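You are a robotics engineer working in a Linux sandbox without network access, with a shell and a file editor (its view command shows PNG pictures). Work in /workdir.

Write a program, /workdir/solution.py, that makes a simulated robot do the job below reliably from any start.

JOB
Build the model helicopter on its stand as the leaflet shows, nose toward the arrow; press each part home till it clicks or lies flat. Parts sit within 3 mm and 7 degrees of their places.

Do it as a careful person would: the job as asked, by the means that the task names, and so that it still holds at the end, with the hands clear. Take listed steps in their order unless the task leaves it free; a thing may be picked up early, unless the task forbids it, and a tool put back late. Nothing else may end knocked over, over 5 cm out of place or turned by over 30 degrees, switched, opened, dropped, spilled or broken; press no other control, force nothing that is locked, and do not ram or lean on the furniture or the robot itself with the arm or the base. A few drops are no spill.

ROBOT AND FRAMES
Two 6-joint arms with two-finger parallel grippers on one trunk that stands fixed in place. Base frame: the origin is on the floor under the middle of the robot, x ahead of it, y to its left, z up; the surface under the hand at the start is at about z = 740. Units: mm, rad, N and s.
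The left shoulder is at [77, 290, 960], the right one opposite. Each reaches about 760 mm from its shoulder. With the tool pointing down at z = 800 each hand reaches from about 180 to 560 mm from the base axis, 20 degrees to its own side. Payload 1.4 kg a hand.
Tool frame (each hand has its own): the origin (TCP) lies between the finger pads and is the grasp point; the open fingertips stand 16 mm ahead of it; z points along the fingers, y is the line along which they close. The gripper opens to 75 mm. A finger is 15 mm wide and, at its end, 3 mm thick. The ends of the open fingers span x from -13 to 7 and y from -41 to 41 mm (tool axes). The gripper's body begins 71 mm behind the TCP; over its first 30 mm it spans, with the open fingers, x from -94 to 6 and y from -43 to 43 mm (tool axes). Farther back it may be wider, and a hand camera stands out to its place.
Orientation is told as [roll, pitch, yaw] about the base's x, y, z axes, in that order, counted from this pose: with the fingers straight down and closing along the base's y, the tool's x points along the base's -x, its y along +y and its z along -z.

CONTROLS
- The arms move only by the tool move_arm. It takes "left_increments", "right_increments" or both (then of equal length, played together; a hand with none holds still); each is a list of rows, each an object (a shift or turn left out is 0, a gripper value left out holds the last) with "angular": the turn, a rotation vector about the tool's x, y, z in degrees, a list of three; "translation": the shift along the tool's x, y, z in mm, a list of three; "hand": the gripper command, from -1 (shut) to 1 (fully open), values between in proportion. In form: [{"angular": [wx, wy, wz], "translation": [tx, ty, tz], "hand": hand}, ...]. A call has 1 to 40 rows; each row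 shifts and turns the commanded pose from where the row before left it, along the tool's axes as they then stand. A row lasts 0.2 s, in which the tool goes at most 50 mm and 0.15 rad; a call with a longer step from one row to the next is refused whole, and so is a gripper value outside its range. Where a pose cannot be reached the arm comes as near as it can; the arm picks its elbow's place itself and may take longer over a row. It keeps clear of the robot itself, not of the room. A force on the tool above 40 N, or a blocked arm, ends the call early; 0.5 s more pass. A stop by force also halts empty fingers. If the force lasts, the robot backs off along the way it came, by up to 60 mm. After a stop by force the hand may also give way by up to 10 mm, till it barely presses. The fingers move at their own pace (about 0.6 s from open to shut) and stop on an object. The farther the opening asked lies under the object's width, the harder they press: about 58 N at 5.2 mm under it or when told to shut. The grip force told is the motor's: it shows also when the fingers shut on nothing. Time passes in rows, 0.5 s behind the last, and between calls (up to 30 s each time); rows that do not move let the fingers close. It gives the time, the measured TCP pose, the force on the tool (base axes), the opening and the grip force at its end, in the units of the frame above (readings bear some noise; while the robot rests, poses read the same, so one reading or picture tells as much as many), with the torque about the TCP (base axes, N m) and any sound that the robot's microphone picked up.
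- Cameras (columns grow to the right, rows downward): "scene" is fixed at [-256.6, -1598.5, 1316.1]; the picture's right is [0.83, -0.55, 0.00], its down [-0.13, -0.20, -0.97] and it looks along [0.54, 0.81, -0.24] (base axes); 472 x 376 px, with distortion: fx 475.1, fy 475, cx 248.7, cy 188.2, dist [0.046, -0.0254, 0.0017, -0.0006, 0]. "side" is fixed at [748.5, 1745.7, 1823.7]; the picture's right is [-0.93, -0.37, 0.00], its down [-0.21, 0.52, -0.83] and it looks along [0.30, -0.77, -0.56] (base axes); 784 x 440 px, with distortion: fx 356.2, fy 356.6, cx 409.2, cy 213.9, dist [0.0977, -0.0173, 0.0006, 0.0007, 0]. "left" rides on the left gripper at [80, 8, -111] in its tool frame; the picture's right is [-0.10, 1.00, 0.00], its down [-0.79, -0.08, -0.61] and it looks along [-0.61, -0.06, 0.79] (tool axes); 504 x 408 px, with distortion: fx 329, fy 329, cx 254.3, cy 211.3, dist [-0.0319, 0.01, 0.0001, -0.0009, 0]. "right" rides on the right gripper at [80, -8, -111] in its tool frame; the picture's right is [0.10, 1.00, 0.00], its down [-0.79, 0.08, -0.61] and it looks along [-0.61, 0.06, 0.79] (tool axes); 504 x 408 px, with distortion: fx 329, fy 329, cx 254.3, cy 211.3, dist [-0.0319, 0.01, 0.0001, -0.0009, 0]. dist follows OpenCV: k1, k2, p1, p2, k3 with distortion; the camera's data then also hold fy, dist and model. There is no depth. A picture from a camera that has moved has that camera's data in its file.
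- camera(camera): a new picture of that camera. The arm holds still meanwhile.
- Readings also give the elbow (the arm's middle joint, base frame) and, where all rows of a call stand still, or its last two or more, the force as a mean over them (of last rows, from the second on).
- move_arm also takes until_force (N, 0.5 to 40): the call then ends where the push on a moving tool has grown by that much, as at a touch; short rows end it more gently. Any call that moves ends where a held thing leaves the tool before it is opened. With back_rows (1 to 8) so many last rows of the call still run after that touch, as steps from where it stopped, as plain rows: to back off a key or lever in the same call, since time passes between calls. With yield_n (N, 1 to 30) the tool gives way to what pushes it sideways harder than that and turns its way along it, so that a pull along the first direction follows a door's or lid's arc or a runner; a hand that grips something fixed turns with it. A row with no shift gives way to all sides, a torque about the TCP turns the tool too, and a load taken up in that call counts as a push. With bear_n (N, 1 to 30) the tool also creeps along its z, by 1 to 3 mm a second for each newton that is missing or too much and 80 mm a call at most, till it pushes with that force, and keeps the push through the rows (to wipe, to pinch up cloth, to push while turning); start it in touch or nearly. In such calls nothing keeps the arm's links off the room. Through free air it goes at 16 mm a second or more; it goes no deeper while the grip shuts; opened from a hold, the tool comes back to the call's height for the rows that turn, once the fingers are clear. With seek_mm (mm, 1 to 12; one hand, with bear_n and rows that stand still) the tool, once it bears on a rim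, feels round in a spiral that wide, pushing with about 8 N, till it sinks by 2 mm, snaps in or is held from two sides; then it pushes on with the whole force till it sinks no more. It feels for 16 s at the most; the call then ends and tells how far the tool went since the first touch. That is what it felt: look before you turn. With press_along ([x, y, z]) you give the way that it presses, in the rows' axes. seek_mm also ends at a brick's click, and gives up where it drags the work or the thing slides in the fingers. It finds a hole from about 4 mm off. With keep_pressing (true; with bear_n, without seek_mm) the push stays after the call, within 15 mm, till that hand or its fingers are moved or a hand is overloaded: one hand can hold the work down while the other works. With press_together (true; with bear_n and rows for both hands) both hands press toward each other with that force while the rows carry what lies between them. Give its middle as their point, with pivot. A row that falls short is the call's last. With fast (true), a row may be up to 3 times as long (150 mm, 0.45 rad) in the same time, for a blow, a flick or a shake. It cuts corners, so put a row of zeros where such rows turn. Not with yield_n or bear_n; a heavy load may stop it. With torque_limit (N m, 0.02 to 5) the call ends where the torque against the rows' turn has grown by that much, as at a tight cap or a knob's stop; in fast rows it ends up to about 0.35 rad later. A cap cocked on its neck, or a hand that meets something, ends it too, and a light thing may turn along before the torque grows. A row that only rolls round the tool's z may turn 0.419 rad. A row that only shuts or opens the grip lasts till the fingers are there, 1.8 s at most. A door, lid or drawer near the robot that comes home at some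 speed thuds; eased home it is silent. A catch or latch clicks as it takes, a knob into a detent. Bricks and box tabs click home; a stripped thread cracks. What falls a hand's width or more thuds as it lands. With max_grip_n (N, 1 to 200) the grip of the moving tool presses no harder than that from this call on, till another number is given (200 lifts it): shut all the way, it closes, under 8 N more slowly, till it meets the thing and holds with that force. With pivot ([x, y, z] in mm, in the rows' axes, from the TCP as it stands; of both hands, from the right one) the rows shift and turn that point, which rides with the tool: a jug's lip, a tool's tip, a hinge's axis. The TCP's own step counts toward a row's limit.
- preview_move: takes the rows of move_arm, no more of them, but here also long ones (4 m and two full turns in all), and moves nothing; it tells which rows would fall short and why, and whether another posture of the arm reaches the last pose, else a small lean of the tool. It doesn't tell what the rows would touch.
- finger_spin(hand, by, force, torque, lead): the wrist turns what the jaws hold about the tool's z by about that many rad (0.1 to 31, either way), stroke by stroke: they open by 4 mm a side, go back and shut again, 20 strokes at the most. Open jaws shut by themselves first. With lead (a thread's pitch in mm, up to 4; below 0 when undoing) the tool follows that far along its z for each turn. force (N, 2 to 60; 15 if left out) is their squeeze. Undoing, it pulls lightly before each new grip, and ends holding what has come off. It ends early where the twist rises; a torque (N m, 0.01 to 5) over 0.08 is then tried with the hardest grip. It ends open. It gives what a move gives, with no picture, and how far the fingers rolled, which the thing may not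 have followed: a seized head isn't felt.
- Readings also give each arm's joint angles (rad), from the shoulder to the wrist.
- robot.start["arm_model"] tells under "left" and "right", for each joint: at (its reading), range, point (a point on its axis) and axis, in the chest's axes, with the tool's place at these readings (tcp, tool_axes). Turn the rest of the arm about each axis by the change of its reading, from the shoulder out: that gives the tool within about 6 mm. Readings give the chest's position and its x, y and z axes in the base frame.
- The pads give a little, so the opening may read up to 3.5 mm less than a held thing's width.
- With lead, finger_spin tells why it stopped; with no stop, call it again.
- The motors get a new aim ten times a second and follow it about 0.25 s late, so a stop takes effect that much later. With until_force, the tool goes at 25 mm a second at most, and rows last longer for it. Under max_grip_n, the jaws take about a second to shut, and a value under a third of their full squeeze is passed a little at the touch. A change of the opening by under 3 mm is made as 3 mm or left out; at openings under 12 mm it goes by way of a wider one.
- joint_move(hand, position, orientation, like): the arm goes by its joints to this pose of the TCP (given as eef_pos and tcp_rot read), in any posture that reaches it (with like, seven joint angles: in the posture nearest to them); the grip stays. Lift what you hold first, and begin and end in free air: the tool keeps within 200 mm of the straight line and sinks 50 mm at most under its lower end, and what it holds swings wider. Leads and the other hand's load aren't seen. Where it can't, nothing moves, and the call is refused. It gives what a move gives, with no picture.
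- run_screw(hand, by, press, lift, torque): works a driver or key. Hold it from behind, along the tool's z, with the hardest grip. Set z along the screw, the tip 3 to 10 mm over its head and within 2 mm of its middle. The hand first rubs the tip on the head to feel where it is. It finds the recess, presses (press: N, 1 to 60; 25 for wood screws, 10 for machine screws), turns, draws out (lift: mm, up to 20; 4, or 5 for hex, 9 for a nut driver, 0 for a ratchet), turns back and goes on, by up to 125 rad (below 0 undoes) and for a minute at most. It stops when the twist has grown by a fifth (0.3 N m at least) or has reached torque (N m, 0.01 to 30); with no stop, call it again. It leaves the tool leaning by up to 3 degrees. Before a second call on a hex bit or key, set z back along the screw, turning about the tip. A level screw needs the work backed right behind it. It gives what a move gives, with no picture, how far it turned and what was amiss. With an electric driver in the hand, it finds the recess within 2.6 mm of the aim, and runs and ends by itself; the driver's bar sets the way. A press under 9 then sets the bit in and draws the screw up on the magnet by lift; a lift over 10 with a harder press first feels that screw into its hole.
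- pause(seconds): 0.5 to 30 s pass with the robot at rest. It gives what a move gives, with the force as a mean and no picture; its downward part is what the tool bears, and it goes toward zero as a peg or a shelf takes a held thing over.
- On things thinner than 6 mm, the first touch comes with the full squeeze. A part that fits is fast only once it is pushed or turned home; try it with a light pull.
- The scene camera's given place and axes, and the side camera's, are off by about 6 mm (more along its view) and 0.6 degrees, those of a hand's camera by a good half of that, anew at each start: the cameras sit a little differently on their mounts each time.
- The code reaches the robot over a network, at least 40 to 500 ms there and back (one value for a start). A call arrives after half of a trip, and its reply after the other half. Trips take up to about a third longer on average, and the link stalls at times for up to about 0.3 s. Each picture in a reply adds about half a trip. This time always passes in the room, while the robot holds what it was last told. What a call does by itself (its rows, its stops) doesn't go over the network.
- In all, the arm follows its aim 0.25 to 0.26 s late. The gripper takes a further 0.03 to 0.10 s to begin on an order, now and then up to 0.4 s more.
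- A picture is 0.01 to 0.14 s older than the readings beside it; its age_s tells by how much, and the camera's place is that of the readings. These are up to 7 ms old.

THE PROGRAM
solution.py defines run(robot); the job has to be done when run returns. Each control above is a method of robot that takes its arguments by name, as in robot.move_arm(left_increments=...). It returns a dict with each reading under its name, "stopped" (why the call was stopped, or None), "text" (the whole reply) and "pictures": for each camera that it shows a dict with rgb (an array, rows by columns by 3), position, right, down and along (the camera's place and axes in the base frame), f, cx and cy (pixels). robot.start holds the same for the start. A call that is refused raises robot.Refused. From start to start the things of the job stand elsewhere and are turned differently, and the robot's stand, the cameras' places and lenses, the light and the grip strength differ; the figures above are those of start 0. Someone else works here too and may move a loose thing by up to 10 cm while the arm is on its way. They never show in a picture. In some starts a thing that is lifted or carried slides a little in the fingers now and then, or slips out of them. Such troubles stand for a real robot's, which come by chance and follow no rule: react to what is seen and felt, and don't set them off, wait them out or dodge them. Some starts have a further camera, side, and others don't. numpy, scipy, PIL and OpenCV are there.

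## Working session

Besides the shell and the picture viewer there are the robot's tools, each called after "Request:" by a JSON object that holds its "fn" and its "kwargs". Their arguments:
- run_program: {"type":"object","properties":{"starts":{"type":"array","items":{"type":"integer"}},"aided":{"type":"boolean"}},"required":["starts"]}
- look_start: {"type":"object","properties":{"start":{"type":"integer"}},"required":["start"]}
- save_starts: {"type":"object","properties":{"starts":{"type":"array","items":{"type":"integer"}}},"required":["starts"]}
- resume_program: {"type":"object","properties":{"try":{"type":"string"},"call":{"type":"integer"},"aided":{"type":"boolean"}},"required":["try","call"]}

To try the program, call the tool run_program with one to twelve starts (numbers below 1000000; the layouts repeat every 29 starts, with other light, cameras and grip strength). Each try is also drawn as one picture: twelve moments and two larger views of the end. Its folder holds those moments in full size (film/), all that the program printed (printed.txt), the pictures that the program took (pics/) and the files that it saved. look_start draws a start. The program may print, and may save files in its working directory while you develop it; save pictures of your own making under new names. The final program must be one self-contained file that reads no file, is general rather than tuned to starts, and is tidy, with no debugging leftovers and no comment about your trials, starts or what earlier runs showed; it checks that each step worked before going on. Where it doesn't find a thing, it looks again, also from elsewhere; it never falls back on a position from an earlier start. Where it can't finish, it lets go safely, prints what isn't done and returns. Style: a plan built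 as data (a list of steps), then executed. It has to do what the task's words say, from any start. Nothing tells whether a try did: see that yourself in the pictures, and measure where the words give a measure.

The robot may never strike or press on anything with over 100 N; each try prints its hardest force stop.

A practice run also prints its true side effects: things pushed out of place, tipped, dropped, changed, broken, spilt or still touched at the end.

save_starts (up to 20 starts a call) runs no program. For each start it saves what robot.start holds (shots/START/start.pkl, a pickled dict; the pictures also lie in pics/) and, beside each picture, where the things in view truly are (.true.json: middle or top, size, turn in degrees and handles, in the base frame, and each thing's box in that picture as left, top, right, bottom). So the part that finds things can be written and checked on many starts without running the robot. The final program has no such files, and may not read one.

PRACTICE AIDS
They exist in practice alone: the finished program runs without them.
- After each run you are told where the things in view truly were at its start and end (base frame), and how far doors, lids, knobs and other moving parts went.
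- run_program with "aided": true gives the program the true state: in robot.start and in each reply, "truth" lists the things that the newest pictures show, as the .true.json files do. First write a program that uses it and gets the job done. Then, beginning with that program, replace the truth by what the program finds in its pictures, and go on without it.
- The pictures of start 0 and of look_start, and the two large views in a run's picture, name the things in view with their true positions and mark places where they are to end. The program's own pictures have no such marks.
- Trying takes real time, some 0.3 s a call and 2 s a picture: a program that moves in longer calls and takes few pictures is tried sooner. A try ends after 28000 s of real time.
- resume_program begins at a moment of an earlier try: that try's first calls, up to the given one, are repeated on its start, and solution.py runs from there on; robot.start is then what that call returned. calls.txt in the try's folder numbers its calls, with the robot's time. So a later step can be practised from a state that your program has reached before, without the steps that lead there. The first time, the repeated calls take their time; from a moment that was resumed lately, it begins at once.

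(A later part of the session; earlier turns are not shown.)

```bash
cd /workdir; cat src/k_job.py src/z_dev.py
```

```text
from j_fitting import *
# ---------------------------------------------------------------- the job

# Tool poses from which the left hand overlooks its half of the table: x, y, z, heading and lean; the right one mirrors them.
OVERLOOKS = [(240, 130, 980, 0, 0), (390, 110, 970, 0, 0), (490, 110, 950, -10, 12), (490, 400, 950, 10, 12),
             (390, 430, 970, 0, 0), (240, 440, 980, 0, 0)]
SEARCH_ORDER = [[FRAME], [GEAR], [CANOPY], [UPPER_ROTOR], [LOWER_ROTOR], [BLOCK, BLOCK_WITH_SHAFT], [SHAFT], [TAIL],
                [BATTERY], [FLYBAR], [MOTOR], [MOTOR], [RECEIVER], [SWASHPLATE], [SPACER]]


class Builder:
    def __init__(self, robot):
        self.world = World()
        self.cal, self.sight = self.world.cal, Sight(self.world)
        self.hands = {side: Hand(robot, side, self.world) for side in SIDE}
        self.early_moves_left, self.refits_left = dict.fromkeys(PLAN, 4), dict.fromkeys(PLAN, 2)

    def use(self, side):
        """One hand at work, with the other out of its way."""
        for hand in self.hands.values():
            if hand.side != side:
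                hand.park()
        return self.hands[side]

    def holder(self):
        return next((hand for hand in self.hands.values() if hand.held), None)

    # ---- looking round

    def overlook(self, hand, places=OVERLOOKS):
        pictures, s = [], SIDE[hand.side]
        for x, y, z, heading, lean in places:
            hand.travel(pose(rz(s * heading * DEG) @ ry(-lean * DEG) @ FINGERS_DOWN, (x, s * y, z)), 75)
            pictures.append(hand.picture())
        return pictures

    def viewpoints(self, hand, point, distances):
        """Postures from which the hand's camera has a point in plain view, with the gripper clear of the table."""
        mount, toward = self.cal.mount(hand.side), point - shoulder(hand.side)
        sight = mount[:3, :3] @ (0, -0.25, 0.97)
        tools = []
        for heading, lean, distance in product(np.arange(-100, 101, 20), (-40, -25, -10, 5, 20, 35, 50), distances):
            R = rz(np.arctan2(toward[1], toward[0]) + heading * DEG) @ ry(-lean * DEG) @ FINGERS_DOWN
            tools.append(pose(R, point - R @ (mount[:3, 3] + distance * sight)))
        tools = np.array(tools)
        postures, room = self.cal.reading(hand.side, tools)
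        points = hull_points(tools, 75.0)
        good = (room > 0.1) & (points[..., 2].min(1) > self.world.safe_height - 5) & (self.world.crowding(points) < 0.3)
        good &= (points[..., 0] < 640 + 0.6 * (points[..., 2] - TABLE)).all(1)
        return list(postures[good])

    def calibrate(self, hand):
        """Looks at the stand from postures that differ as much as they can."""
        postures = self.viewpoints(hand, self.world.stand.T[:3, 3], (260, 320))
        if len(postures) < 15:
            postures += self.viewpoints(hand, self.world.stand.T[:3, 3], (370, 420))
        chosen = [postures[len(postures) // 2]]
        while len(chosen) < 6:
            chosen.append(max(postures, key=lambda q: norm(np.array(chosen) - q).min()))
        for q, opening in zip(sorted(chosen, key=lambda q: q[5]), (75, 50, 26, 12, 50, 75)):
            hand.travel(self.cal.tool(hand.side, q), opening)
            picture = hand.picture()
            self.sight.learn_mount(picture)
            self.sight.measure(picture, self.world.stand)

    def survey(self):
        """Finds the stand, learns the arms' errors on it, and finds the parts."""
        pictures = []
        for side in SIDE:
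            hand = self.use(side)
            own = self.overlook(hand, OVERLOOKS[::-1])
            hand.table = table_colour([picture.rgb for picture in own])
            for picture in own:
                picture.table = hand.table
            self.sight.learn_mount(own[0])
            if not self.world.stand:
                self.sight.find_model(own)
            pictures += own
        if not self.world.stand:
            raise Trouble("the stand is nowhere to be seen")
        for side in reversed(SIDE):
            self.calibrate(self.use(side))
        for kinds in SEARCH_ORDER:
            if kinds != [SHAFT] or not self.world.loose(SHAFT):
                self.sight.find(kinds, pictures)
        self.sight.map_ground(pictures)
        self.world.safe_height = TABLE + 65

    def confirm(self, hand, part):
        """Where the hand sees a loose part, or None if that is not near its place; then it is looked for nearby."""
        picture, before = hand.picture(), part.T
        seen = self.sight.locate(picture, part)
        if seen is not None and part.kind.alike(before, seen):
            return part.kind.nearest(seen, before)
        log("not there")  # DEV
        self.world.things.remove(part)
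        if not self.sight.find([part.kind], [picture], before[:3, 3], 130, tumbled=True):
            self.world.illusions.append(part)

    def look_round(self, finds):
        """Looks over the table with one hand, then with the other, till a search of the pictures succeeds."""
        pictures = []
        for side in sorted(SIDE, key=lambda side: self.hands[side].parked):
            pictures += self.overlook(self.use(side))
            if finds(pictures):
                return True
        return False

    def search(self, kind):
        if not self.look_round(lambda pictures: self.sight.find([kind], pictures, tumbled=True)):
            raise Trouble("the %s is nowhere to be seen" % kind.name)

    # ---- handling

    def approach(self, side, part, tool):
        """Goes over a tool pose at a part and looks; gives how the part's place is to be corrected, or None."""
        hand, before, above = self.use(side), part.T, backed(tool, HOVER)
        hand.travel(above, hand.widest(above) or 25)
        seen = self.confirm(hand, part)
        return None if seen is None else seen @ inv(before)

    def retreat(self, hand):
        """Draws the open hand off a part and opens it wide for a look."""
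        hand.line(backed(hand.T, HOVER))
        if (hand.widest(hand.T) or 0) > hand.opening + 3:
            hand.open(hand.widest(hand.T))

    def swing(self, part, swing):
        hand, correction = self.hands[swing.side], self.approach(swing.side, part, swing.tool)
        if correction is not None:
            hand.open(0)
            hand.reach(correction @ swing.tool)
            hand.line(correction @ swing.end, 8, until_force=12)
            log("swung", hand.miss(correction @ swing.end), hand.stopped)  # DEV
            self.world.things.remove(part)
            self.retreat(hand)
            self.sight.find([part.kind], [hand.picture()], part.T[:3, 3], 100)

    def take(self, step, part, pick):
        hand, correction = self.hands[pick.side], self.approach(pick.side, part, pick.tool)
        if correction is None:
            return
        pick.tool, pick.part = correction @ pick.tool, correction @ pick.part
        hand.open(pick.opening)
        if hand.reach(pick.tool):
            hand.shut()
            log("shut", hand.miss(pick.tool), "width", hand.opening, pick.width, hand.force)  # DEV
            hand.held = self.sight.measure_grip(hand.picture(), step, part, pick)
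        if hand.held:
            self.world.things.remove(part)
            hand.line(lifted(hand.T, max(HOVER, part.sunk + 18)))
        else:
            log("missed", hand.miss(pick.tool), hand.opening, hand.force)  # DEV
            self.world.mishaps.append((part.kind, pick.grip))
            hand.open(pick.opening)
            self.retreat(hand)
            self.confirm(hand, part)

    def carry(self, hand, T):
        """Brings the held part to a tool pose; gives a picture from there if the part still sits about as it did."""
        held, before, pictures = hand.held, hand.held.grip, []
        for goal in (hand.beside(T), T):
            hand.travel(goal)
            if hand.opening < held.width - 4.5:
                raise Dropped()
            pictures.append(hand.picture())
        self.sight.follow_grip(pictures[1].shared_with(pictures[0]), held)
        change = held.kind.offset(inv(before), inv(held.grip))
        return pictures[1] if norm(change[:3]) < 6 * DEG and norm(change[3:]) < 5 else None

    def leave(self, pick):
        """Puts the held part down on the table."""
        hand = self.hands[pick.side]
        if self.carry(hand, lifted(pick.tool, 20)):
            self.set_down(hand, pick.part)

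    def set_down(self, hand, T):
        part, tool = Thing(hand.held.kind, T), T @ hand.held.grip
        hand.line(lifted(tool, 9))
        hand.lower(tool, 3, 1.8, -9)
        hand.relax()
        log("set down", hand.miss(tool), hand.stopped, hand.force)  # DEV
        hand.release(TAKE_MARGIN)
        self.world.things.append(part)
        self.retreat(hand)
        self.confirm(hand, part)

    def seat(self, step, pick):
        """Makes one try at putting the held part into its seat; after three, it has to be taken anew."""
        hand = self.hands[pick.side]
        held, picture = hand.held, self.carry(hand, lifted(pick.tool, step.entry + 12))
        if not picture:
            return
        model = self.sight.fit_model(picture)
        if model.quality < GOOD_FIT and not held.stand_checked:
            log("stand?")  # DEV
            held.stand_checked = True
            self.look_round(self.sight.find_model)
            self.use(hand.side)
            return
        seat = step.kind.nearest(self.sight.seat(picture, model, step), pick.part)
        if norm((seat - pick.part)[:3, 3]) > 10 and norm((seat - self.world.seat(step))[:3, 3]) < 8:
            return
        fitting = Fitting(hand, step, seat)
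        if fitting.complete(reach=2.5 + 1.5 * held.tries):
            hand.release(LEAVE_MARGIN)
            self.retreat(hand)
            self.inspect(hand, step)
            return
        fitting.withdraw()
        held.tries += 1
        if held.tries == 3:
            self.world.mishaps.append((step.kind, held.planned))
            held.fits = False

    def inspect(self, hand, step):
        """Counts a part as fitted, unless it is one that makes no click and is seen to sit badly."""
        world = self.world
        world.build(step)
        part = world.fitted[-1]
        offset = self.sight.misplacement(hand.picture(), part)
        if not step.clicks and (offset[5] > 3.2 or norm(offset[:3]) > 5.5 * DEG) and self.refits_left[step]:
            log("refit")  # DEV
            self.refits_left[step] -= 1
            world.things.remove(world.fitted.pop())
            world.things.append(Thing(step.kind, part.T @ twist(offset), sunk=step.entry - offset[5]))

    # ---- the steps

    def early_moves(self):
        """A later step's part that the growing model would shut in, with the moves that fetch it in time."""
        world = self.world
        for step in PLAN[len(world.fitted) + 1:]:
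            first = world.steps_before(step)
            if not self.early_moves_left[step] or any(other.kind is step.kind for other in PLAN[PLAN.index(step) + 1:]):
                continue
            for part in world.loose(step.kind):
                if part.later is None:
                    part.later = Planner(world.after(first, part), step, part).solve()[0]
                if part.later > 15:
                    cost, moves = Planner(world, step, part).solve()
                    if cost < part.later - 1.5 and (cost < 17 or len(first) == 1
                                                    or cost < Planner(world.after(first[:1], part), step, part).solve()[0] - 0.3):
                        self.early_moves_left[step] -= 1
                        return step, part, moves

    def next_moves(self, step):
        """What to do next on the way to this step's end: a step, its loose part if none is held, and the moves."""
        if self.holder():
            held = self.holder().held
            return held.step, None, Planner(self.world, held.step, held=held).solve()[1]
        if not self.world.loose(step.kind):
            self.search(step.kind)
        ways = ((*Planner(self.world, step, part).solve(), part) for part in self.world.loose(step.kind))
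        return self.early_moves() or (step, *min(ways, key=lambda way: way[0])[:0:-1])

    def act(self, step, part, moves):
        """Makes the first of the moves."""
        log("==", step.kind.name, describe(moves))  # DEV
        if not moves and not part:
            self.put_back()
        elif not moves:
            raise Trouble("no way was found to bring the %s to its place" % step.kind.name)
        elif isinstance(moves[0], Swing):
            self.swing(part, moves[0])
        elif part:
            self.take(step, part, moves[0])
        elif moves[0].station.seat:
            self.seat(step, moves[0])
        else:
            self.leave(moves[0])

    def put_back(self):
        """Puts the held part down where it was taken from."""
        hand = self.holder()
        held = hand.held
        self.world.mishaps.append((held.kind, held.planned))
        self.use(hand.side).travel(lifted(held.origin @ held.grip, HOVER + 10))
        self.set_down(hand, held.origin)

    def do(self, step):
        """Works till the step's part is home."""
        troubles = 0
        for _ in range(40):
            if step in PLAN[:len(self.world.fitted)]:
                return
            checkpoint(self)  # DEV
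            try:
                self.act(*self.next_moves(step))
            except Dropped:
                log("DROPPED")  # DEV
                self.holder().held = None
            except Trouble as trouble:
                log("TROUBLE", trouble)  # DEV
                troubles += 1
                if troubles > 2:
                    raise
        raise Trouble("the %s would not go into its place" % step.kind.name)

    def stand_clear(self):
        """Puts down what is still held and parks both hands."""
        try:
            if self.holder():
                self.put_back()
        except Trouble as trouble:
            print("Could not put the part down:", trouble)
        for hand in sorted(self.hands.values(), key=lambda hand: hand.parked):
            hand.park()

    def undone(self):
        """What is still to be done, in words."""
        missing = ["fit the " + step.kind.name for step in PLAN[len(self.world.fitted):]]
        loose = self.world.clicks < sum(step.clicks for step in PLAN[:len(self.world.fitted)])
        return missing + ["press home a part that has come loose"] * loose


def describe(moves):  # DEV
    lean = lambda T: '%+d' % (np.degrees(np.arccos(min(1, -T[2, 2]))) * (-1 if T[2, 0] > 0 else 1)) + ('/t%d' % np.degrees(np.arcsin(T[2, 1])) if abs(T[2, 1]) > .05 else '')  # DEV
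    return ' '.join('SW:' + a.side[0] + lean(a.tool) if isinstance(a, Swing) else a.side[0] + lean(a.tool) + ('s%d' % (a.skew / DEG) if a.skew else '') + 'w%d' % a.width for a in moves)  # DEV


def run(robot):
    builder = begin(robot)  # DEV
    try:
        if not RESUME:  # DEV
            builder.survey()
        for step in PLAN[:STEPS]:
            builder.do(step)
    except Trouble as trouble:
        print("Stopped:", trouble)
    except Exception:  # DEV
        import traceback; traceback.print_exc(file=__import__("sys").stdout)  # DEV
    try:
        builder.stand_clear()
    except Trouble as trouble:
        print("Could not stand clear:", trouble)
    print("Not done: " + "; ".join(builder.undone()) if builder.undone() else "The helicopter is built.")
    finish()  # DEV
from k_job import *  # DEV
STEPS, RESUME, CHECKS, CALLS = 14, None, [], [0]  # DEV
import io, base64, zlib  # DEV
class Counter:  # DEV
    def __init__(self, robot): self.r, self.start = robot, robot.start  # DEV
    def __getattr__(self, name):  # DEV
        def call(**a):  # DEV
            CALLS[0] += 1  # DEV
            reply = getattr(self.r, name)(**a); self.truth = reply.get("truth")  # DEV
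            return reply  # DEV
        return call  # DEV
def checkpoint(builder):  # DEV
    names = {id(k): n for n, k in globals().items() if isinstance(k, Kind) or n in ("Builder", "World", "Calibration", "Thing", "Landmark", "Sight", "Hand", "Held", "Fitted")}; names.update({id(s): i for i, s in enumerate(PLAN)})  # DEV
    class P(pickle.Pickler):  # DEV
        def persistent_id(self, o): return "robot" if isinstance(o, Counter) else names.get(id(o))  # DEV
    f = io.BytesIO(); P(f).dump((builder, CALLS[0], CLOCK[0]))  # DEV
    CHECKS.append((CALLS[0], len(builder.world.fitted), bool(builder.holder()), zlib.compress(f.getvalue()))); log("CHECK", CALLS[0])  # DEV
def restore(blob, robot):  # DEV
    class U(pickle.Unpickler):  # DEV
        def persistent_load(self, n): return robot if n == "robot" else PLAN[n] if isinstance(n, int) else globals()[n]  # DEV
    return U(io.BytesIO(zlib.decompress(blob))).load()  # DEV
def begin(robot):  # DEV
    robot = Counter(robot); OUT[0] = open("log.txt", "w")  # DEV
    if not RESUME: return Builder(robot)  # DEV
    builder, CALLS[0], CLOCK[0] = restore(base64.b64decode(RESUME), robot)  # DEV
    return builder  # DEV
def finish():  # DEV
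    pickle.dump((SHOTS, EVENTS, CHECKS), open("log.pkl", "wb")); print("cpu %.0f, time %.0f, calls %d, pictures %d" % (time.process_time(), CLOCK[0], CALLS[0], len(SHOTS)))  # DEV
```

```bash
cd /workdir; cat src/g_planner.py src/h_sight.py
```

```text
from f_world import *
# ---------------------------------------------------------------- planning

MOVE_COST = 4.0
TAKE_MARGIN, LEAVE_MARGIN = 11, 7
HOVER = 30.0
HULL = np.vstack([corners for corners, _ in both_fingers(FINGER + [FINGER_BASE], 0.01)] + HOUSING)
HULL_SLIDE = np.sign(HULL[:, 1]) * (HULL[:, 2] > -73) * (np.abs(HULL[:, 1]) < 40) / 2
HULL_ROOM = 1.5 + 5 * ramp(HULL[:, 2], 0, -60)


def hull_points(tools, openings):
    """The gripper's corners in the base frame, for any number of poses and openings."""
    points = HULL + np.multiply.outer(np.multiply.outer(openings, HULL_SLIDE), (0, 1, 0))
    return points @ np.swapaxes(tools[..., :3, :3], -1, -2) + tools[..., None, :3, 3]


def tightness(gap):
    return 0.25 * (5 - gap) ** 2 if gap > 1.2 else np.inf


class Station:
    """A pose at which a part is taken or left, with what each hand, grip and turn of the part costs there."""

    def __init__(self, planner, world, T, rise=HOVER, seat=False, skews=(0,)):
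        self.planner, self.world, self.T, self.rise, self.seat, self.checked = planner, world, T, rise, seat, set()
        grips, parts = planner.grips, T @ planner.kind.turns
        down, tilt = (np.einsum("sj,gj->gs", parts[:, 2, :3], grips[:, :3, axis]) for axis in (2, 1))
        g, turn = np.nonzero((down < -0.15) & (np.abs(tilt) * planner.widths[:, None] < 8) & (planner.fits | (not seat))[:, None])
        g, turn, skew = np.tile(g, len(skews)), np.tile(turn, len(skews)), np.repeat(skews, len(g))
        tools = parts[turn] @ grips[g]
        middles = tools[:, :3, 3] + 8 * tools[:, :3, 2]
        tools[:, :3, :3] = Rotation.from_rotvec(np.outer(skew, UP)).as_matrix() @ tools[:, :3, :3]
        tools[:, :3, 3] = middles - 8 * tools[:, :3, 2]
        openings = (planner.widths[g] + 16 * np.abs(np.sin(skew))) / np.cos(skew) + (LEAVE_MARGIN if seat else TAKE_MARGIN)
        points = hull_points(tools, openings)
        low = (points[..., 2] - TABLE - HULL_ROOM).min(1)
        keep = np.flatnonzero(low > -7 * (g == len(planner.kind.grips)))
        self.grip, self.turn, self.skew, self.tools, self.openings = (a[keep] for a in (g, turn, skew, tools, openings.clip(0, 75)))
        lean, tilt = np.arccos(-self.tools[:, 2, 2].clip(-1, 1)), np.arcsin(self.tools[:, 2, 1])
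        cost = (lean / (0.65 if seat else 1.0)) ** 2 + (tilt * planner.widths[self.grip] / 5) ** 2
        cost += (self.skew / 0.3) ** 2 + 1.5 * (self.skew != 0) + 2.2 * ramp(low[keep], 2, -7) + world.crowding(points[keep])
        self.cost = np.array([cost + world.strain(side, self.tools, lifted(self.tools, rise), backed(self.tools, rise)) for side in SIDE])
        self.gather()

    def gather(self):
        self.best = np.full((len(SIDE), len(self.planner.grips)), np.inf)
        for best, cost in zip(self.best, self.cost):
            np.minimum.at(best, self.grip, cost)

    def confirm(self, k):
        """Adds the cost of near misses to a choice; tells whether that had been done before."""
        if k in self.checked:
            return True
        planner, tool, g = self.planner, self.tools[k], self.grip[k]
        shape = gripper(round(self.openings[k]))
        if planner.grip_is_free(g):
            gap = planner.kind.shape.gap(shape, inv(self.T @ planner.kind.turns[self.turn[k]]) @ tool, 3.5) + 1.5
            gap = max(gap, 2 * (g == len(planner.kind.grips)))
            for height in np.arange(0, self.rise + 1, 10):
                gap = self.world.gap(shape, backed(tool, height), gap, planner.part)
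            self.cost[:, k] += tightness(gap)
        else:
            self.cost[:, self.grip == g] = np.inf
        self.checked.add(k)
        self.gather()
        return False


class Pick:
    """One hand's cheapest use of a grip at a station."""

    def __init__(self, station, hand, grip):
        planner, k = station.planner, np.where(station.grip == grip, station.cost[hand], np.inf).argmin()
        self.station, self.index, self.side = station, k, list(SIDE)[hand]
        self.tool, self.opening, self.skew = station.tools[k], station.openings[k], station.skew[k]
        self.part = station.T @ planner.kind.turns[station.turn[k]]
        self.grip, self.width, self.fits = planner.grips[grip], planner.widths[grip], planner.fits[grip]


class Swing:
    """A pull with shut fingers on the blade of a rotor that lies too far off, which turns it toward the robot."""

    def __init__(self, world, part, end, angle):
        hub, along = part.T[:3, 3] * (1, 1, 0), end * part.T[:3, 0]
        behind = np.cross(UP, along)
        behind *= np.sign(behind[0])
        turn = -angle * np.sign(np.cross(along, behind)[2])
        self.after = shift(*hub) @ pose(rz(turn)) @ shift(*-hub) @ part.T
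        facing = np.arctan2(behind[1], behind[0])
        tools, pulls = [], []
        for radius, aside, lean, roll in product((75, 100, 120), (-25, 0, 25), range(15, 46, 5), (-105, -80, -40, 0, 40, 80, 105)):
            R = rz(facing + aside * DEG) @ ry(-lean * DEG) @ rz(roll * DEG) @ FINGERS_DOWN
            tip = hub + radius * along + (17 + lean / 5) * behind
            tools.append(pose(R, tip - 16 * R[:, 2] + UP * (TABLE + 3 + 5.6 * abs(R[2, 0]) + 2.8 * abs(R[2, 1]))))
            pulls.append(hub + rz(turn) @ (radius * along + 12 * behind) - tip)
        tools = np.array(tools)
        ends = tools + np.pad(np.array(pulls)[..., None], ((0, 0), (0, 1), (3, 0)))
        points = hull_points(tools, 0.0)
        base = MOVE_COST + np.arccos(-tools[:, 2, 2]) ** 2 * 3 + world.crowding(points)
        base += np.where((points[..., 2] - TABLE > HULL_ROOM).all(1), 0, np.inf)
        base += 3 * sum(world.gap(part.kind.shape, shift(*hub) @ pose(rz(a)) @ shift(*-hub) @ part.T, 2, part) < 2
                        for a in np.linspace(0, turn, 9)[1:])
        costs = np.array([base + world.strain(side, tools, lifted(tools, HOVER), ends) for side in SIDE])
        self.cost = np.inf
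        for hand, k in zip(*np.unravel_index(costs.argsort(axis=None), costs.shape)):
            if costs[hand, k] >= self.cost:
                break
            gap = part.kind.shape.gap(gripper(0), inv(part.T) @ tools[k], 5)
            for share in np.linspace(0, 1, 10):
                gap = world.gap(gripper(0), tools[k] + share * (ends[k] - tools[k]), gap, part)
            if costs[hand, k] + tightness(gap) < self.cost:
                self.cost, self.side, self.tool, self.end = costs[hand, k] + tightness(gap), list(SIDE)[hand], tools[k], ends[k]


class Planner:
    """Finds the cheapest way of a part to its seat: straight there, or by way of one or two rests on the table.

    If other steps come first, the part has to be put down where it can be taken again after them.
    """

    def __init__(self, world, step, part=None, held=None):
        self.world, self.kind, self.part, self.held = world, step.kind, part, held
        self.first, self.free = world.steps_before(step), {}
        grips = self.kind.grips + ([(held.grip, held.width, 0, held.fits)] if held else [])
        self.grips, self.widths, self.costs, self.fits = (np.array(column) for column in zip(*grips))
        for kind, grip in world.mishaps:
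            if kind is self.kind:
                unlike = norm((self.grips - grip)[:, :3, :3].reshape(-1, 9)) + norm((self.grips - grip)[:, :3, 3]) / 20
                self.costs += 1.5 * ramp(unlike, 0.6, 0.1)
        later = world.after(self.first, part)
        self.goal = Station(self, later, later.seat(step), step.entry + 10, seat=True)
        self.rests, self.lies = [], 0

    def grip_is_free(self, g):
        if g not in self.free:
            shut = gripper(round(self.widths[g]) + 2)
            self.free[g] = g == len(self.kind.grips) or self.kind.shape.gap(shut, self.grips[g], 1) > 0
        return self.free[g]

    def cheapest(self, start):
        """The cost and the picks, taking and leaving in turn, that are cheapest by what is known so far."""
        first = start.best if start else np.full_like(self.goal.best, np.inf)
        if self.held:
            first[list(SIDE).index(self.held.side), -1] = 0
        onward, layers = [self.goal.best + self.costs + MOVE_COST], []
        table = np.array([station.best for station in self.rests])
        for _ in range(2 if self.rests else 0):
            layers.append(table + (table + onward[-1]).min((1, 2), keepdims=True))
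            onward.append(layers[-1].min(0) + self.costs + MOVE_COST)
        totals = first + np.array(onward)
        totals[0] += np.inf if self.first else 0
        level, hand, grip = np.unravel_index(totals.argmin(), totals.shape)
        if np.isinf(totals.min()):
            return np.inf, []
        picks = [Pick(start, hand, grip)] if start else []
        for i in reversed(range(level)):
            station = self.rests[layers[i][:, hand, grip].argmin()]
            picks.append(Pick(station, hand, grip))
            hand, grip = np.unravel_index((station.best + onward[i]).argmin(), station.best.shape)
            picks.append(Pick(station, hand, grip))
        return totals.min(), picks + [Pick(self.goal, hand, grip)]

    def search(self, T=None):
        start = None
        if self.part:
            squares_up = self.kind.shape.radius < 69 and (self.kind.folds < ROUND or T[2, 2] < 0.9)
            start = Station(self, self.world, T, skews=np.array([0, -18, 18, -33, 33] if squares_up else [0]) * DEG)
            if np.isinf(start.best.min()):
                return np.inf, []
        while True:
            cost, picks = self.cheapest(start)
            if all([pick.station.confirm(pick.index) for pick in picks]):
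                lies = self.kind.any_rests if np.isinf(cost) and self.lies else self.kind.rests
                if cost < 2 * MOVE_COST + 1 or len(lies) <= self.lies:
                    return cost, picks
                crowded = self.world.after(self.first, self.part, keep=True)
                self.rests += [Station(self, crowded, rest) for rest in crowded.free_rests(self.kind, lies[self.lies:], self.part)]
                self.lies = len(lies)

    def solve(self):
        """The least cost and its moves: picks, after a swing if that helps."""
        cost, moves = self.search(self.part and self.part.T)
        if self.part and self.kind.shape.radius > 70 and self.kind.folds == 2 and cost > 3.5 * MOVE_COST:
            for end, angle in product((-1, 1), (45 * DEG, 65 * DEG, 85 * DEG)):
                swing = Swing(self.world, self.part, end, angle)
                if swing.cost + MOVE_COST < cost:
                    onward, picks = self.search(swing.after)
                    if swing.cost + onward < cost:
                        cost, moves = swing.cost + onward, [swing] + picks
        return cost, moves
from g_planner import *
# ---------------------------------------------------------------- seeing the things

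GOOD_FIT = 0.4


@cache
def hand_outline(opening):
    housing = box(-100, 8, -48 - opening / 2, 48 + opening / 2, -80, -44)
    return Shape(both_fingers(FINGER, opening) + [(housing, "dark")], 99)


def on_table(thing, turn, travel):
    """Covariance for a thing that may have turned and slid on the table."""
    return thing.freedom() @ np.diag([turn * DEG, travel, travel]) ** 2 @ thing.freedom().T


def better(narrow, wide, lead):
    """Of two fits, the one from the wider search only if it is clearly better."""
    return wide if wide.quality > narrow.quality + lead else narrow


class Held:
    """A step's part in a hand; grip is the tool's pose in the part's frame, doubt the covariance of the part's pose."""

    def __init__(self, step, pick, grip, doubt, width):
        self.step, self.kind, self.side, self.fits = step, step.kind, pick.side, pick.fits
        self.origin, self.planned = pick.part, pick.grip
        self.grip, self.taken, self.doubt, self.width = grip, grip, doubt, width
        self.tries, self.stand_checked = 0, False


class Sight:
    """Finds and measures the world's things in pictures."""

    def __init__(self, world):
        self.world, self.cal = world, world.cal

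    def hand(self, picture):
        return hand_outline(round(picture.opening)), inv(self.cal.mount(picture.side))

    def screens(self, picture, shape, T, ignore):
        """What may stand between the camera and a shape at pose T: the hand, its load and other things."""
        view, middle = inv(self.cal.camera(picture)), move(T, shape.middle)
        found = [(*self.hand(picture), 0.7)]
        others = [(thing.kind.shape, view @ thing.T) for thing in self.world.things if thing not in ignore]
        if picture.held and picture.held not in ignore:
            others.append((picture.held.kind.shape, found[0][1] @ inv(picture.held.grip)))
        for other, place in others:
            there = move(place, other.middle)
            if norm(unit(there) - unit(middle)) < other.radius / norm(there) + shape.radius / norm(middle) + 0.05:
                found.append((other, place, 0.0))
        return found

    def hidden(self, picture):
        """The pixels that the hand and the known things take up."""
        T, view = inv(self.cal.mount(picture.side)), inv(self.cal.camera(picture))
        load = [(picture.held.kind.shape, T @ inv(picture.held.grip))] if picture.held else []
        mask = picture.covered([(fingers(round(picture.opening)), T)] + load, 3)
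        mask |= picture.covered([(thing.kind.shape, view @ thing.T) for thing in self.world.things], 3)
        mask[int(picture.project(move(T, [5, 0, -46]))[1]):] = True
        return mask

    def learn_mount(self, picture):
        """Places the camera on its hand by the outline of the empty fingers."""
        T, cov = self.cal.expect(picture, None)
        housing = Shape(hand_outline(round(picture.opening)).pieces[-1:], 99)
        fit = Fit(picture, fingers(round(picture.opening, 1)), T, cov, [(housing, T, 0)], outline_only=True)
        if fit.quality > 0.5:
            self.cal.add(picture, None, fit)
            self.cal.solve()

    def fit(self, picture, thing, doubt):
        T, cov = self.cal.expect(picture, thing)
        return Fit(picture, thing.kind.shape, T, cov + doubt, self.screens(picture, thing.kind.shape, T, [thing]))

    def measure(self, picture, thing):
        """Refines a resting thing's place and the calibration; gives the fit if the thing is where it was thought."""
        fit = self.fit(picture, thing, 0 if thing.column else on_table(thing, 3, 2))
        record("measure", picture, thing.kind, fit)  # DEV
        if fit.quality > GOOD_FIT and fit.seen > 12:
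            self.cal.add(picture, thing, fit)
            self.cal.solve()
            return fit

    def locate(self, picture, thing):
        """Where this picture shows a resting thing, for the hand that took it; None if it is not near its place."""
        wide = self.fit(picture, thing, spread(1, 2) + on_table(thing, 4, 3))
        fit = self.measure(picture, thing)
        if wide.quality > max(0.5, fit.quality + 0.15 if fit else 0) and wide.seen > 12:
            log("wide", fit and fit.quality, wide.quality)  # DEV
            record("wide", picture, thing.kind, wide)  # DEV
            fit = wide
        return fit and self.cal.camera(picture) @ fit.T

    def measure_grip(self, picture, step, part, pick):
        """How a part that still rests in its place sits between the shut fingers, or None if it does not."""
        if abs(picture.opening - pick.width + 1) > 3.5 + 25 * abs(pick.skew):
            return None
        mount, resting, shape = self.cal.mount(pick.side), Landmark(pick.part), part.kind.shape
        T, cov = self.cal.expect(picture, resting)
        in_jaws = carry(pick.grip, spread([1.5, 4, 1.5], [2.5, 0.4, 2.5])) + on_table(resting, 20 * abs(pick.skew), 0)
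        cov += on_table(resting, 1.5 + 200 * abs(pick.skew), 1.5) + spread(40 * abs(pick.tool[2, 1]) / pick.width, 0.3)
        T, cov = fuse(inv(pick.grip @ mount), in_jaws, T, cov)
        screens = self.screens(picture, shape, T, [part])
        fits = [Fit(picture, shape, T, cov + play, screens) for play in (0, on_table(resting, 9 if part.kind in SPINNING else 3, 2.5))]
        fit = better(*fits, 0.1)
        record("grip", picture, part.kind, fit)  # DEV
        log("grip", untwist(inv(pick.grip) @ inv(mount @ fit.T)) / ([DEG] * 3 + [1] * 3), "q", fit.quality, int(fit.seen), [round(f.quality, 2) for f in fits])  # DEV
        return Held(step, pick, inv(mount @ fit.T), fit.cov, picture.opening)

    def follow_grip(self, picture, held):
        """Brings a held part's place in the hand up to date; the turn of a small one can hardly be seen."""
        shape, mount = held.kind.shape, self.cal.mount(held.side)
        T = inv(held.taken @ mount)
        screens = self.screens(picture, shape, T, [held])
        plays = spread([0.3, 0.7, 0.3], [0.3, 0.1, 0.3]), spread([1.5, 6, 3] if shape.radius > 25 else 2, [3, 0.3, 3])
        spin = spread([0, 0, 1], 0) * (held.kind in SPINNING)
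        firm, slid = (Fit(picture, shape, T, held.doubt + carry(held.grip, play) + spin * scale, screens)
                      for play, scale in zip(plays, (1, 16)))
        log("   held q", firm.quality, slid.quality, int(firm.seen), untwist(inv(held.taken) @ inv(mount @ slid.T)) / ([DEG] * 3 + [1] * 3))  # DEV
        record("before", picture, None, held.kind.name, held.taken, held.doubt, held.grip, mount, screens and None)  # DEV
        fit = better(firm, slid, 0.08)
        record("held", picture, held.kind, fit)  # DEV
        held.grip = inv(mount @ fit.T)
        if fit is slid:
            held.taken, held.doubt = held.grip, slid.cov
            log("slid")  # DEV

    def fit_model(self, picture):
        """The fit of the stand with what is on it; follows the stand if it has slid a little."""
        stand, shape = self.world.stand, model_after(len(self.world.fitted)).shape
        T, cov = self.cal.expect(picture, stand)
        screens = self.screens(picture, shape, T, [part for part in self.world.model() if part.kind not in SPINNING])
        fit = Fit(picture, shape, T, cov + on_table(stand, 1.5, 2.5), screens)
        record("model", picture, model_after(len(self.world.fitted)), fit)  # DEV
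        log("   model", untwist(inv(T) @ fit.T) / ([DEG] * 3 + [1] * 3), "q", fit.quality, int(fit.seen))  # DEV
        slide = stand.freedom().T @ untwist(inv(T) @ fit.T)
        if fit.quality > GOOD_FIT and (abs(slide[0]) > 1.5 * DEG or norm(slide[1:]) > 3):
            log("stand moved")  # DEV
            self.world.set_stand(Thing(STAND, stand.T @ twist(stand.freedom() @ slide)))
            self.cal.add(picture, self.world.stand, fit)
            self.cal.solve()
        return fit

    def fit_part(self, picture, model, part, play=spread([0.4, 0.4, 1], [0.7, 0.7, 0.5])):
        """The fit of one part of the model, starting from that of the whole."""
        place = inv(self.world.stand.T) @ part.T
        T, cov = model.T @ place, carry(inv(place), model.cov) + play
        fit = Fit(picture, part.kind.shape, T, cov, self.screens(picture, part.kind.shape, T, [part]))
        record("locate", picture, part.kind, fit)  # DEV
        log("   locate", part.kind.name, untwist(inv(T) @ fit.T) / ([DEG] * 3 + [1] * 3), "q", fit.quality, int(fit.seen))  # DEV
        return fit

    def seat(self, picture, model, step):
        """Where this picture shows a step's seat, for the hand that took it."""
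        host = next(part for part in self.world.model() if part.kind is step.host)
        return self.cal.camera(picture) @ self.fit_part(picture, model, host).T @ step.seat

    def misplacement(self, picture, part):
        """How far the picture shows a fitted part off its place, as a twist; zero if it shows too little."""
        model = self.fit_model(picture)
        play = spread([2, 2, 9 if part.kind in SPINNING else 3], [2, 2, 3])
        fit = self.fit_part(picture, model, part, play)
        offset = part.kind.offset(model.T @ part.place, fit.T)
        log("RESULT", part.kind.name, offset / ([DEG] * 3 + [1] * 3), "q %.2f %.2f" % (model.quality, fit.quality))  # DEV
        return offset * (model.quality > GOOD_FIT and fit.quality > 0.5)

    def judge(self, kind, T, finders):
        """A guess refined in the pictures that show it best, and how well all pictures bear it out."""
        thing, qualities = Thing(kind, T), []
        views = sorted(((finder.shown(kind.shape, T) / norm(finder.camera[:3, 3] - T[:3, 3]), i)
                        for i, finder in enumerate(finders)), reverse=True)
        finders = [finders[i] for share, i in views if share > 0.55 * views[0][0]]
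        for finder, doubt in zip(finders, (on_table(thing, 400 / kind.shape.radius, 3), on_table(thing, 2, 1))):
            fit = self.fit(finder.picture, thing, doubt)
            seen = untwist(inv(thing.T) @ finder.camera @ fit.T)
            thing.T = thing.T @ twist(thing.freedom() @ thing.freedom().T @ seen)
            qualities.append(fit.quality)
        if not finders:
            return 0.0, thing, []
        colour = np.mean([finder.agreement(kind.shape, thing.T) for finder in finders])
        record("judge", finders[0].picture, kind, thing.T[:3, 3], colour, qualities)  # DEV
        refuted = sum(other.kind is kind and kind.alike(other.T, thing.T) for other in self.world.illusions)
        return colour * np.mean(qualities) * (1 - 0.1 / len(finders)) * 0.7 ** refuted, thing, [finder.picture for finder in finders]

    def find(self, kinds, pictures, near=None, within=np.inf, tumbled=False):
        """Looks for one more thing of one of these kinds, and adds it to the world if it is there."""
        finders = [Finder(picture, self.cal.camera(picture), self.hidden(picture)) for picture in pictures]
        searches = [(kind, kind.rests, 1.0) for kind in kinds]
        searches += [(kind, kind.any_rests[len(kind.rests):], 0.85) for kind in kinds if tumbled]
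        judged = []
        for kind, rests, odds in searches:
            guesses = [guess for finder in finders for guess in finder.find(kind.shape, rests, near, within)]
            guesses.sort(key=lambda guess: -guess[0])
            distinct = []
            for score, T in guesses:
                if score > max(0.3, guesses[0][0] - 0.3) and not any(kind.alike(T, other) for other in distinct):
                    distinct.append(T)
            judged += [(odds * score, *rest) for score, *rest in (self.judge(kind, T, finders) for T in distinct[:7])]
        score, thing, views = max(judged, key=lambda j: j[0], default=(0, None, None))
        log("find", thing and thing.kind.name, " ".join("%.2f" % j[0] for j in judged), thing and thing.T[:3, 3])  # DEV
        if score < 0.25:
            return None
        for picture in views[:2]:
            self.measure(picture, thing)
        if thing.kind is BLOCK_WITH_SHAFT:
            self.world.things.append(Thing(BLOCK, thing.T))
            thing = Thing(SHAFT, thing.T @ IN_BLOCK, sunk=24)
        self.world.things.append(thing)
        return thing

    def find_model(self, pictures):
        """Looks for the stand with all that is on it; tells whether it is there."""
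        world, things = self.world, self.world.things
        world.things = [thing for thing in things if thing not in world.model()]
        found = self.find([model_after(len(world.fitted))], pictures)
        world.things = things
        if found:
            world.set_stand(found)
        return bool(found)

    def map_ground(self, pictures):
        """Marks the ground that no picture shows as bare table or as one of the known things."""
        bare = GRID[..., 0] < 230
        cells = np.dstack([GRID, np.full(GRID.shape[:2], TABLE)])
        for picture in pictures:
            view = inv(self.cal.camera(picture))
            known = picture.covered([(thing.kind.shape, view @ thing.T) for thing in self.world.things], 4)
            free = np.maximum(picture.colour_maps()[0], known) * (known | ~self.hidden(picture))
            seen = move(view, cells)
            uv = picture.project(seen)
            bare |= (sample(cv2.medianBlur(free.astype(np.float32), 5), uv) > 0.4) & picture.inside(uv) & (seen[..., 2] > 0)
        for size, operation in ((5, cv2.MORPH_OPEN), (7, cv2.MORPH_CLOSE)):
            bare = cv2.morphologyEx(bare.astype(np.uint8), operation, np.ones((size, size), np.uint8)) > 0
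        self.world.room = CELL * (ndimage.distance_transform_edt(bare) - ndimage.distance_transform_edt(~bare))
```

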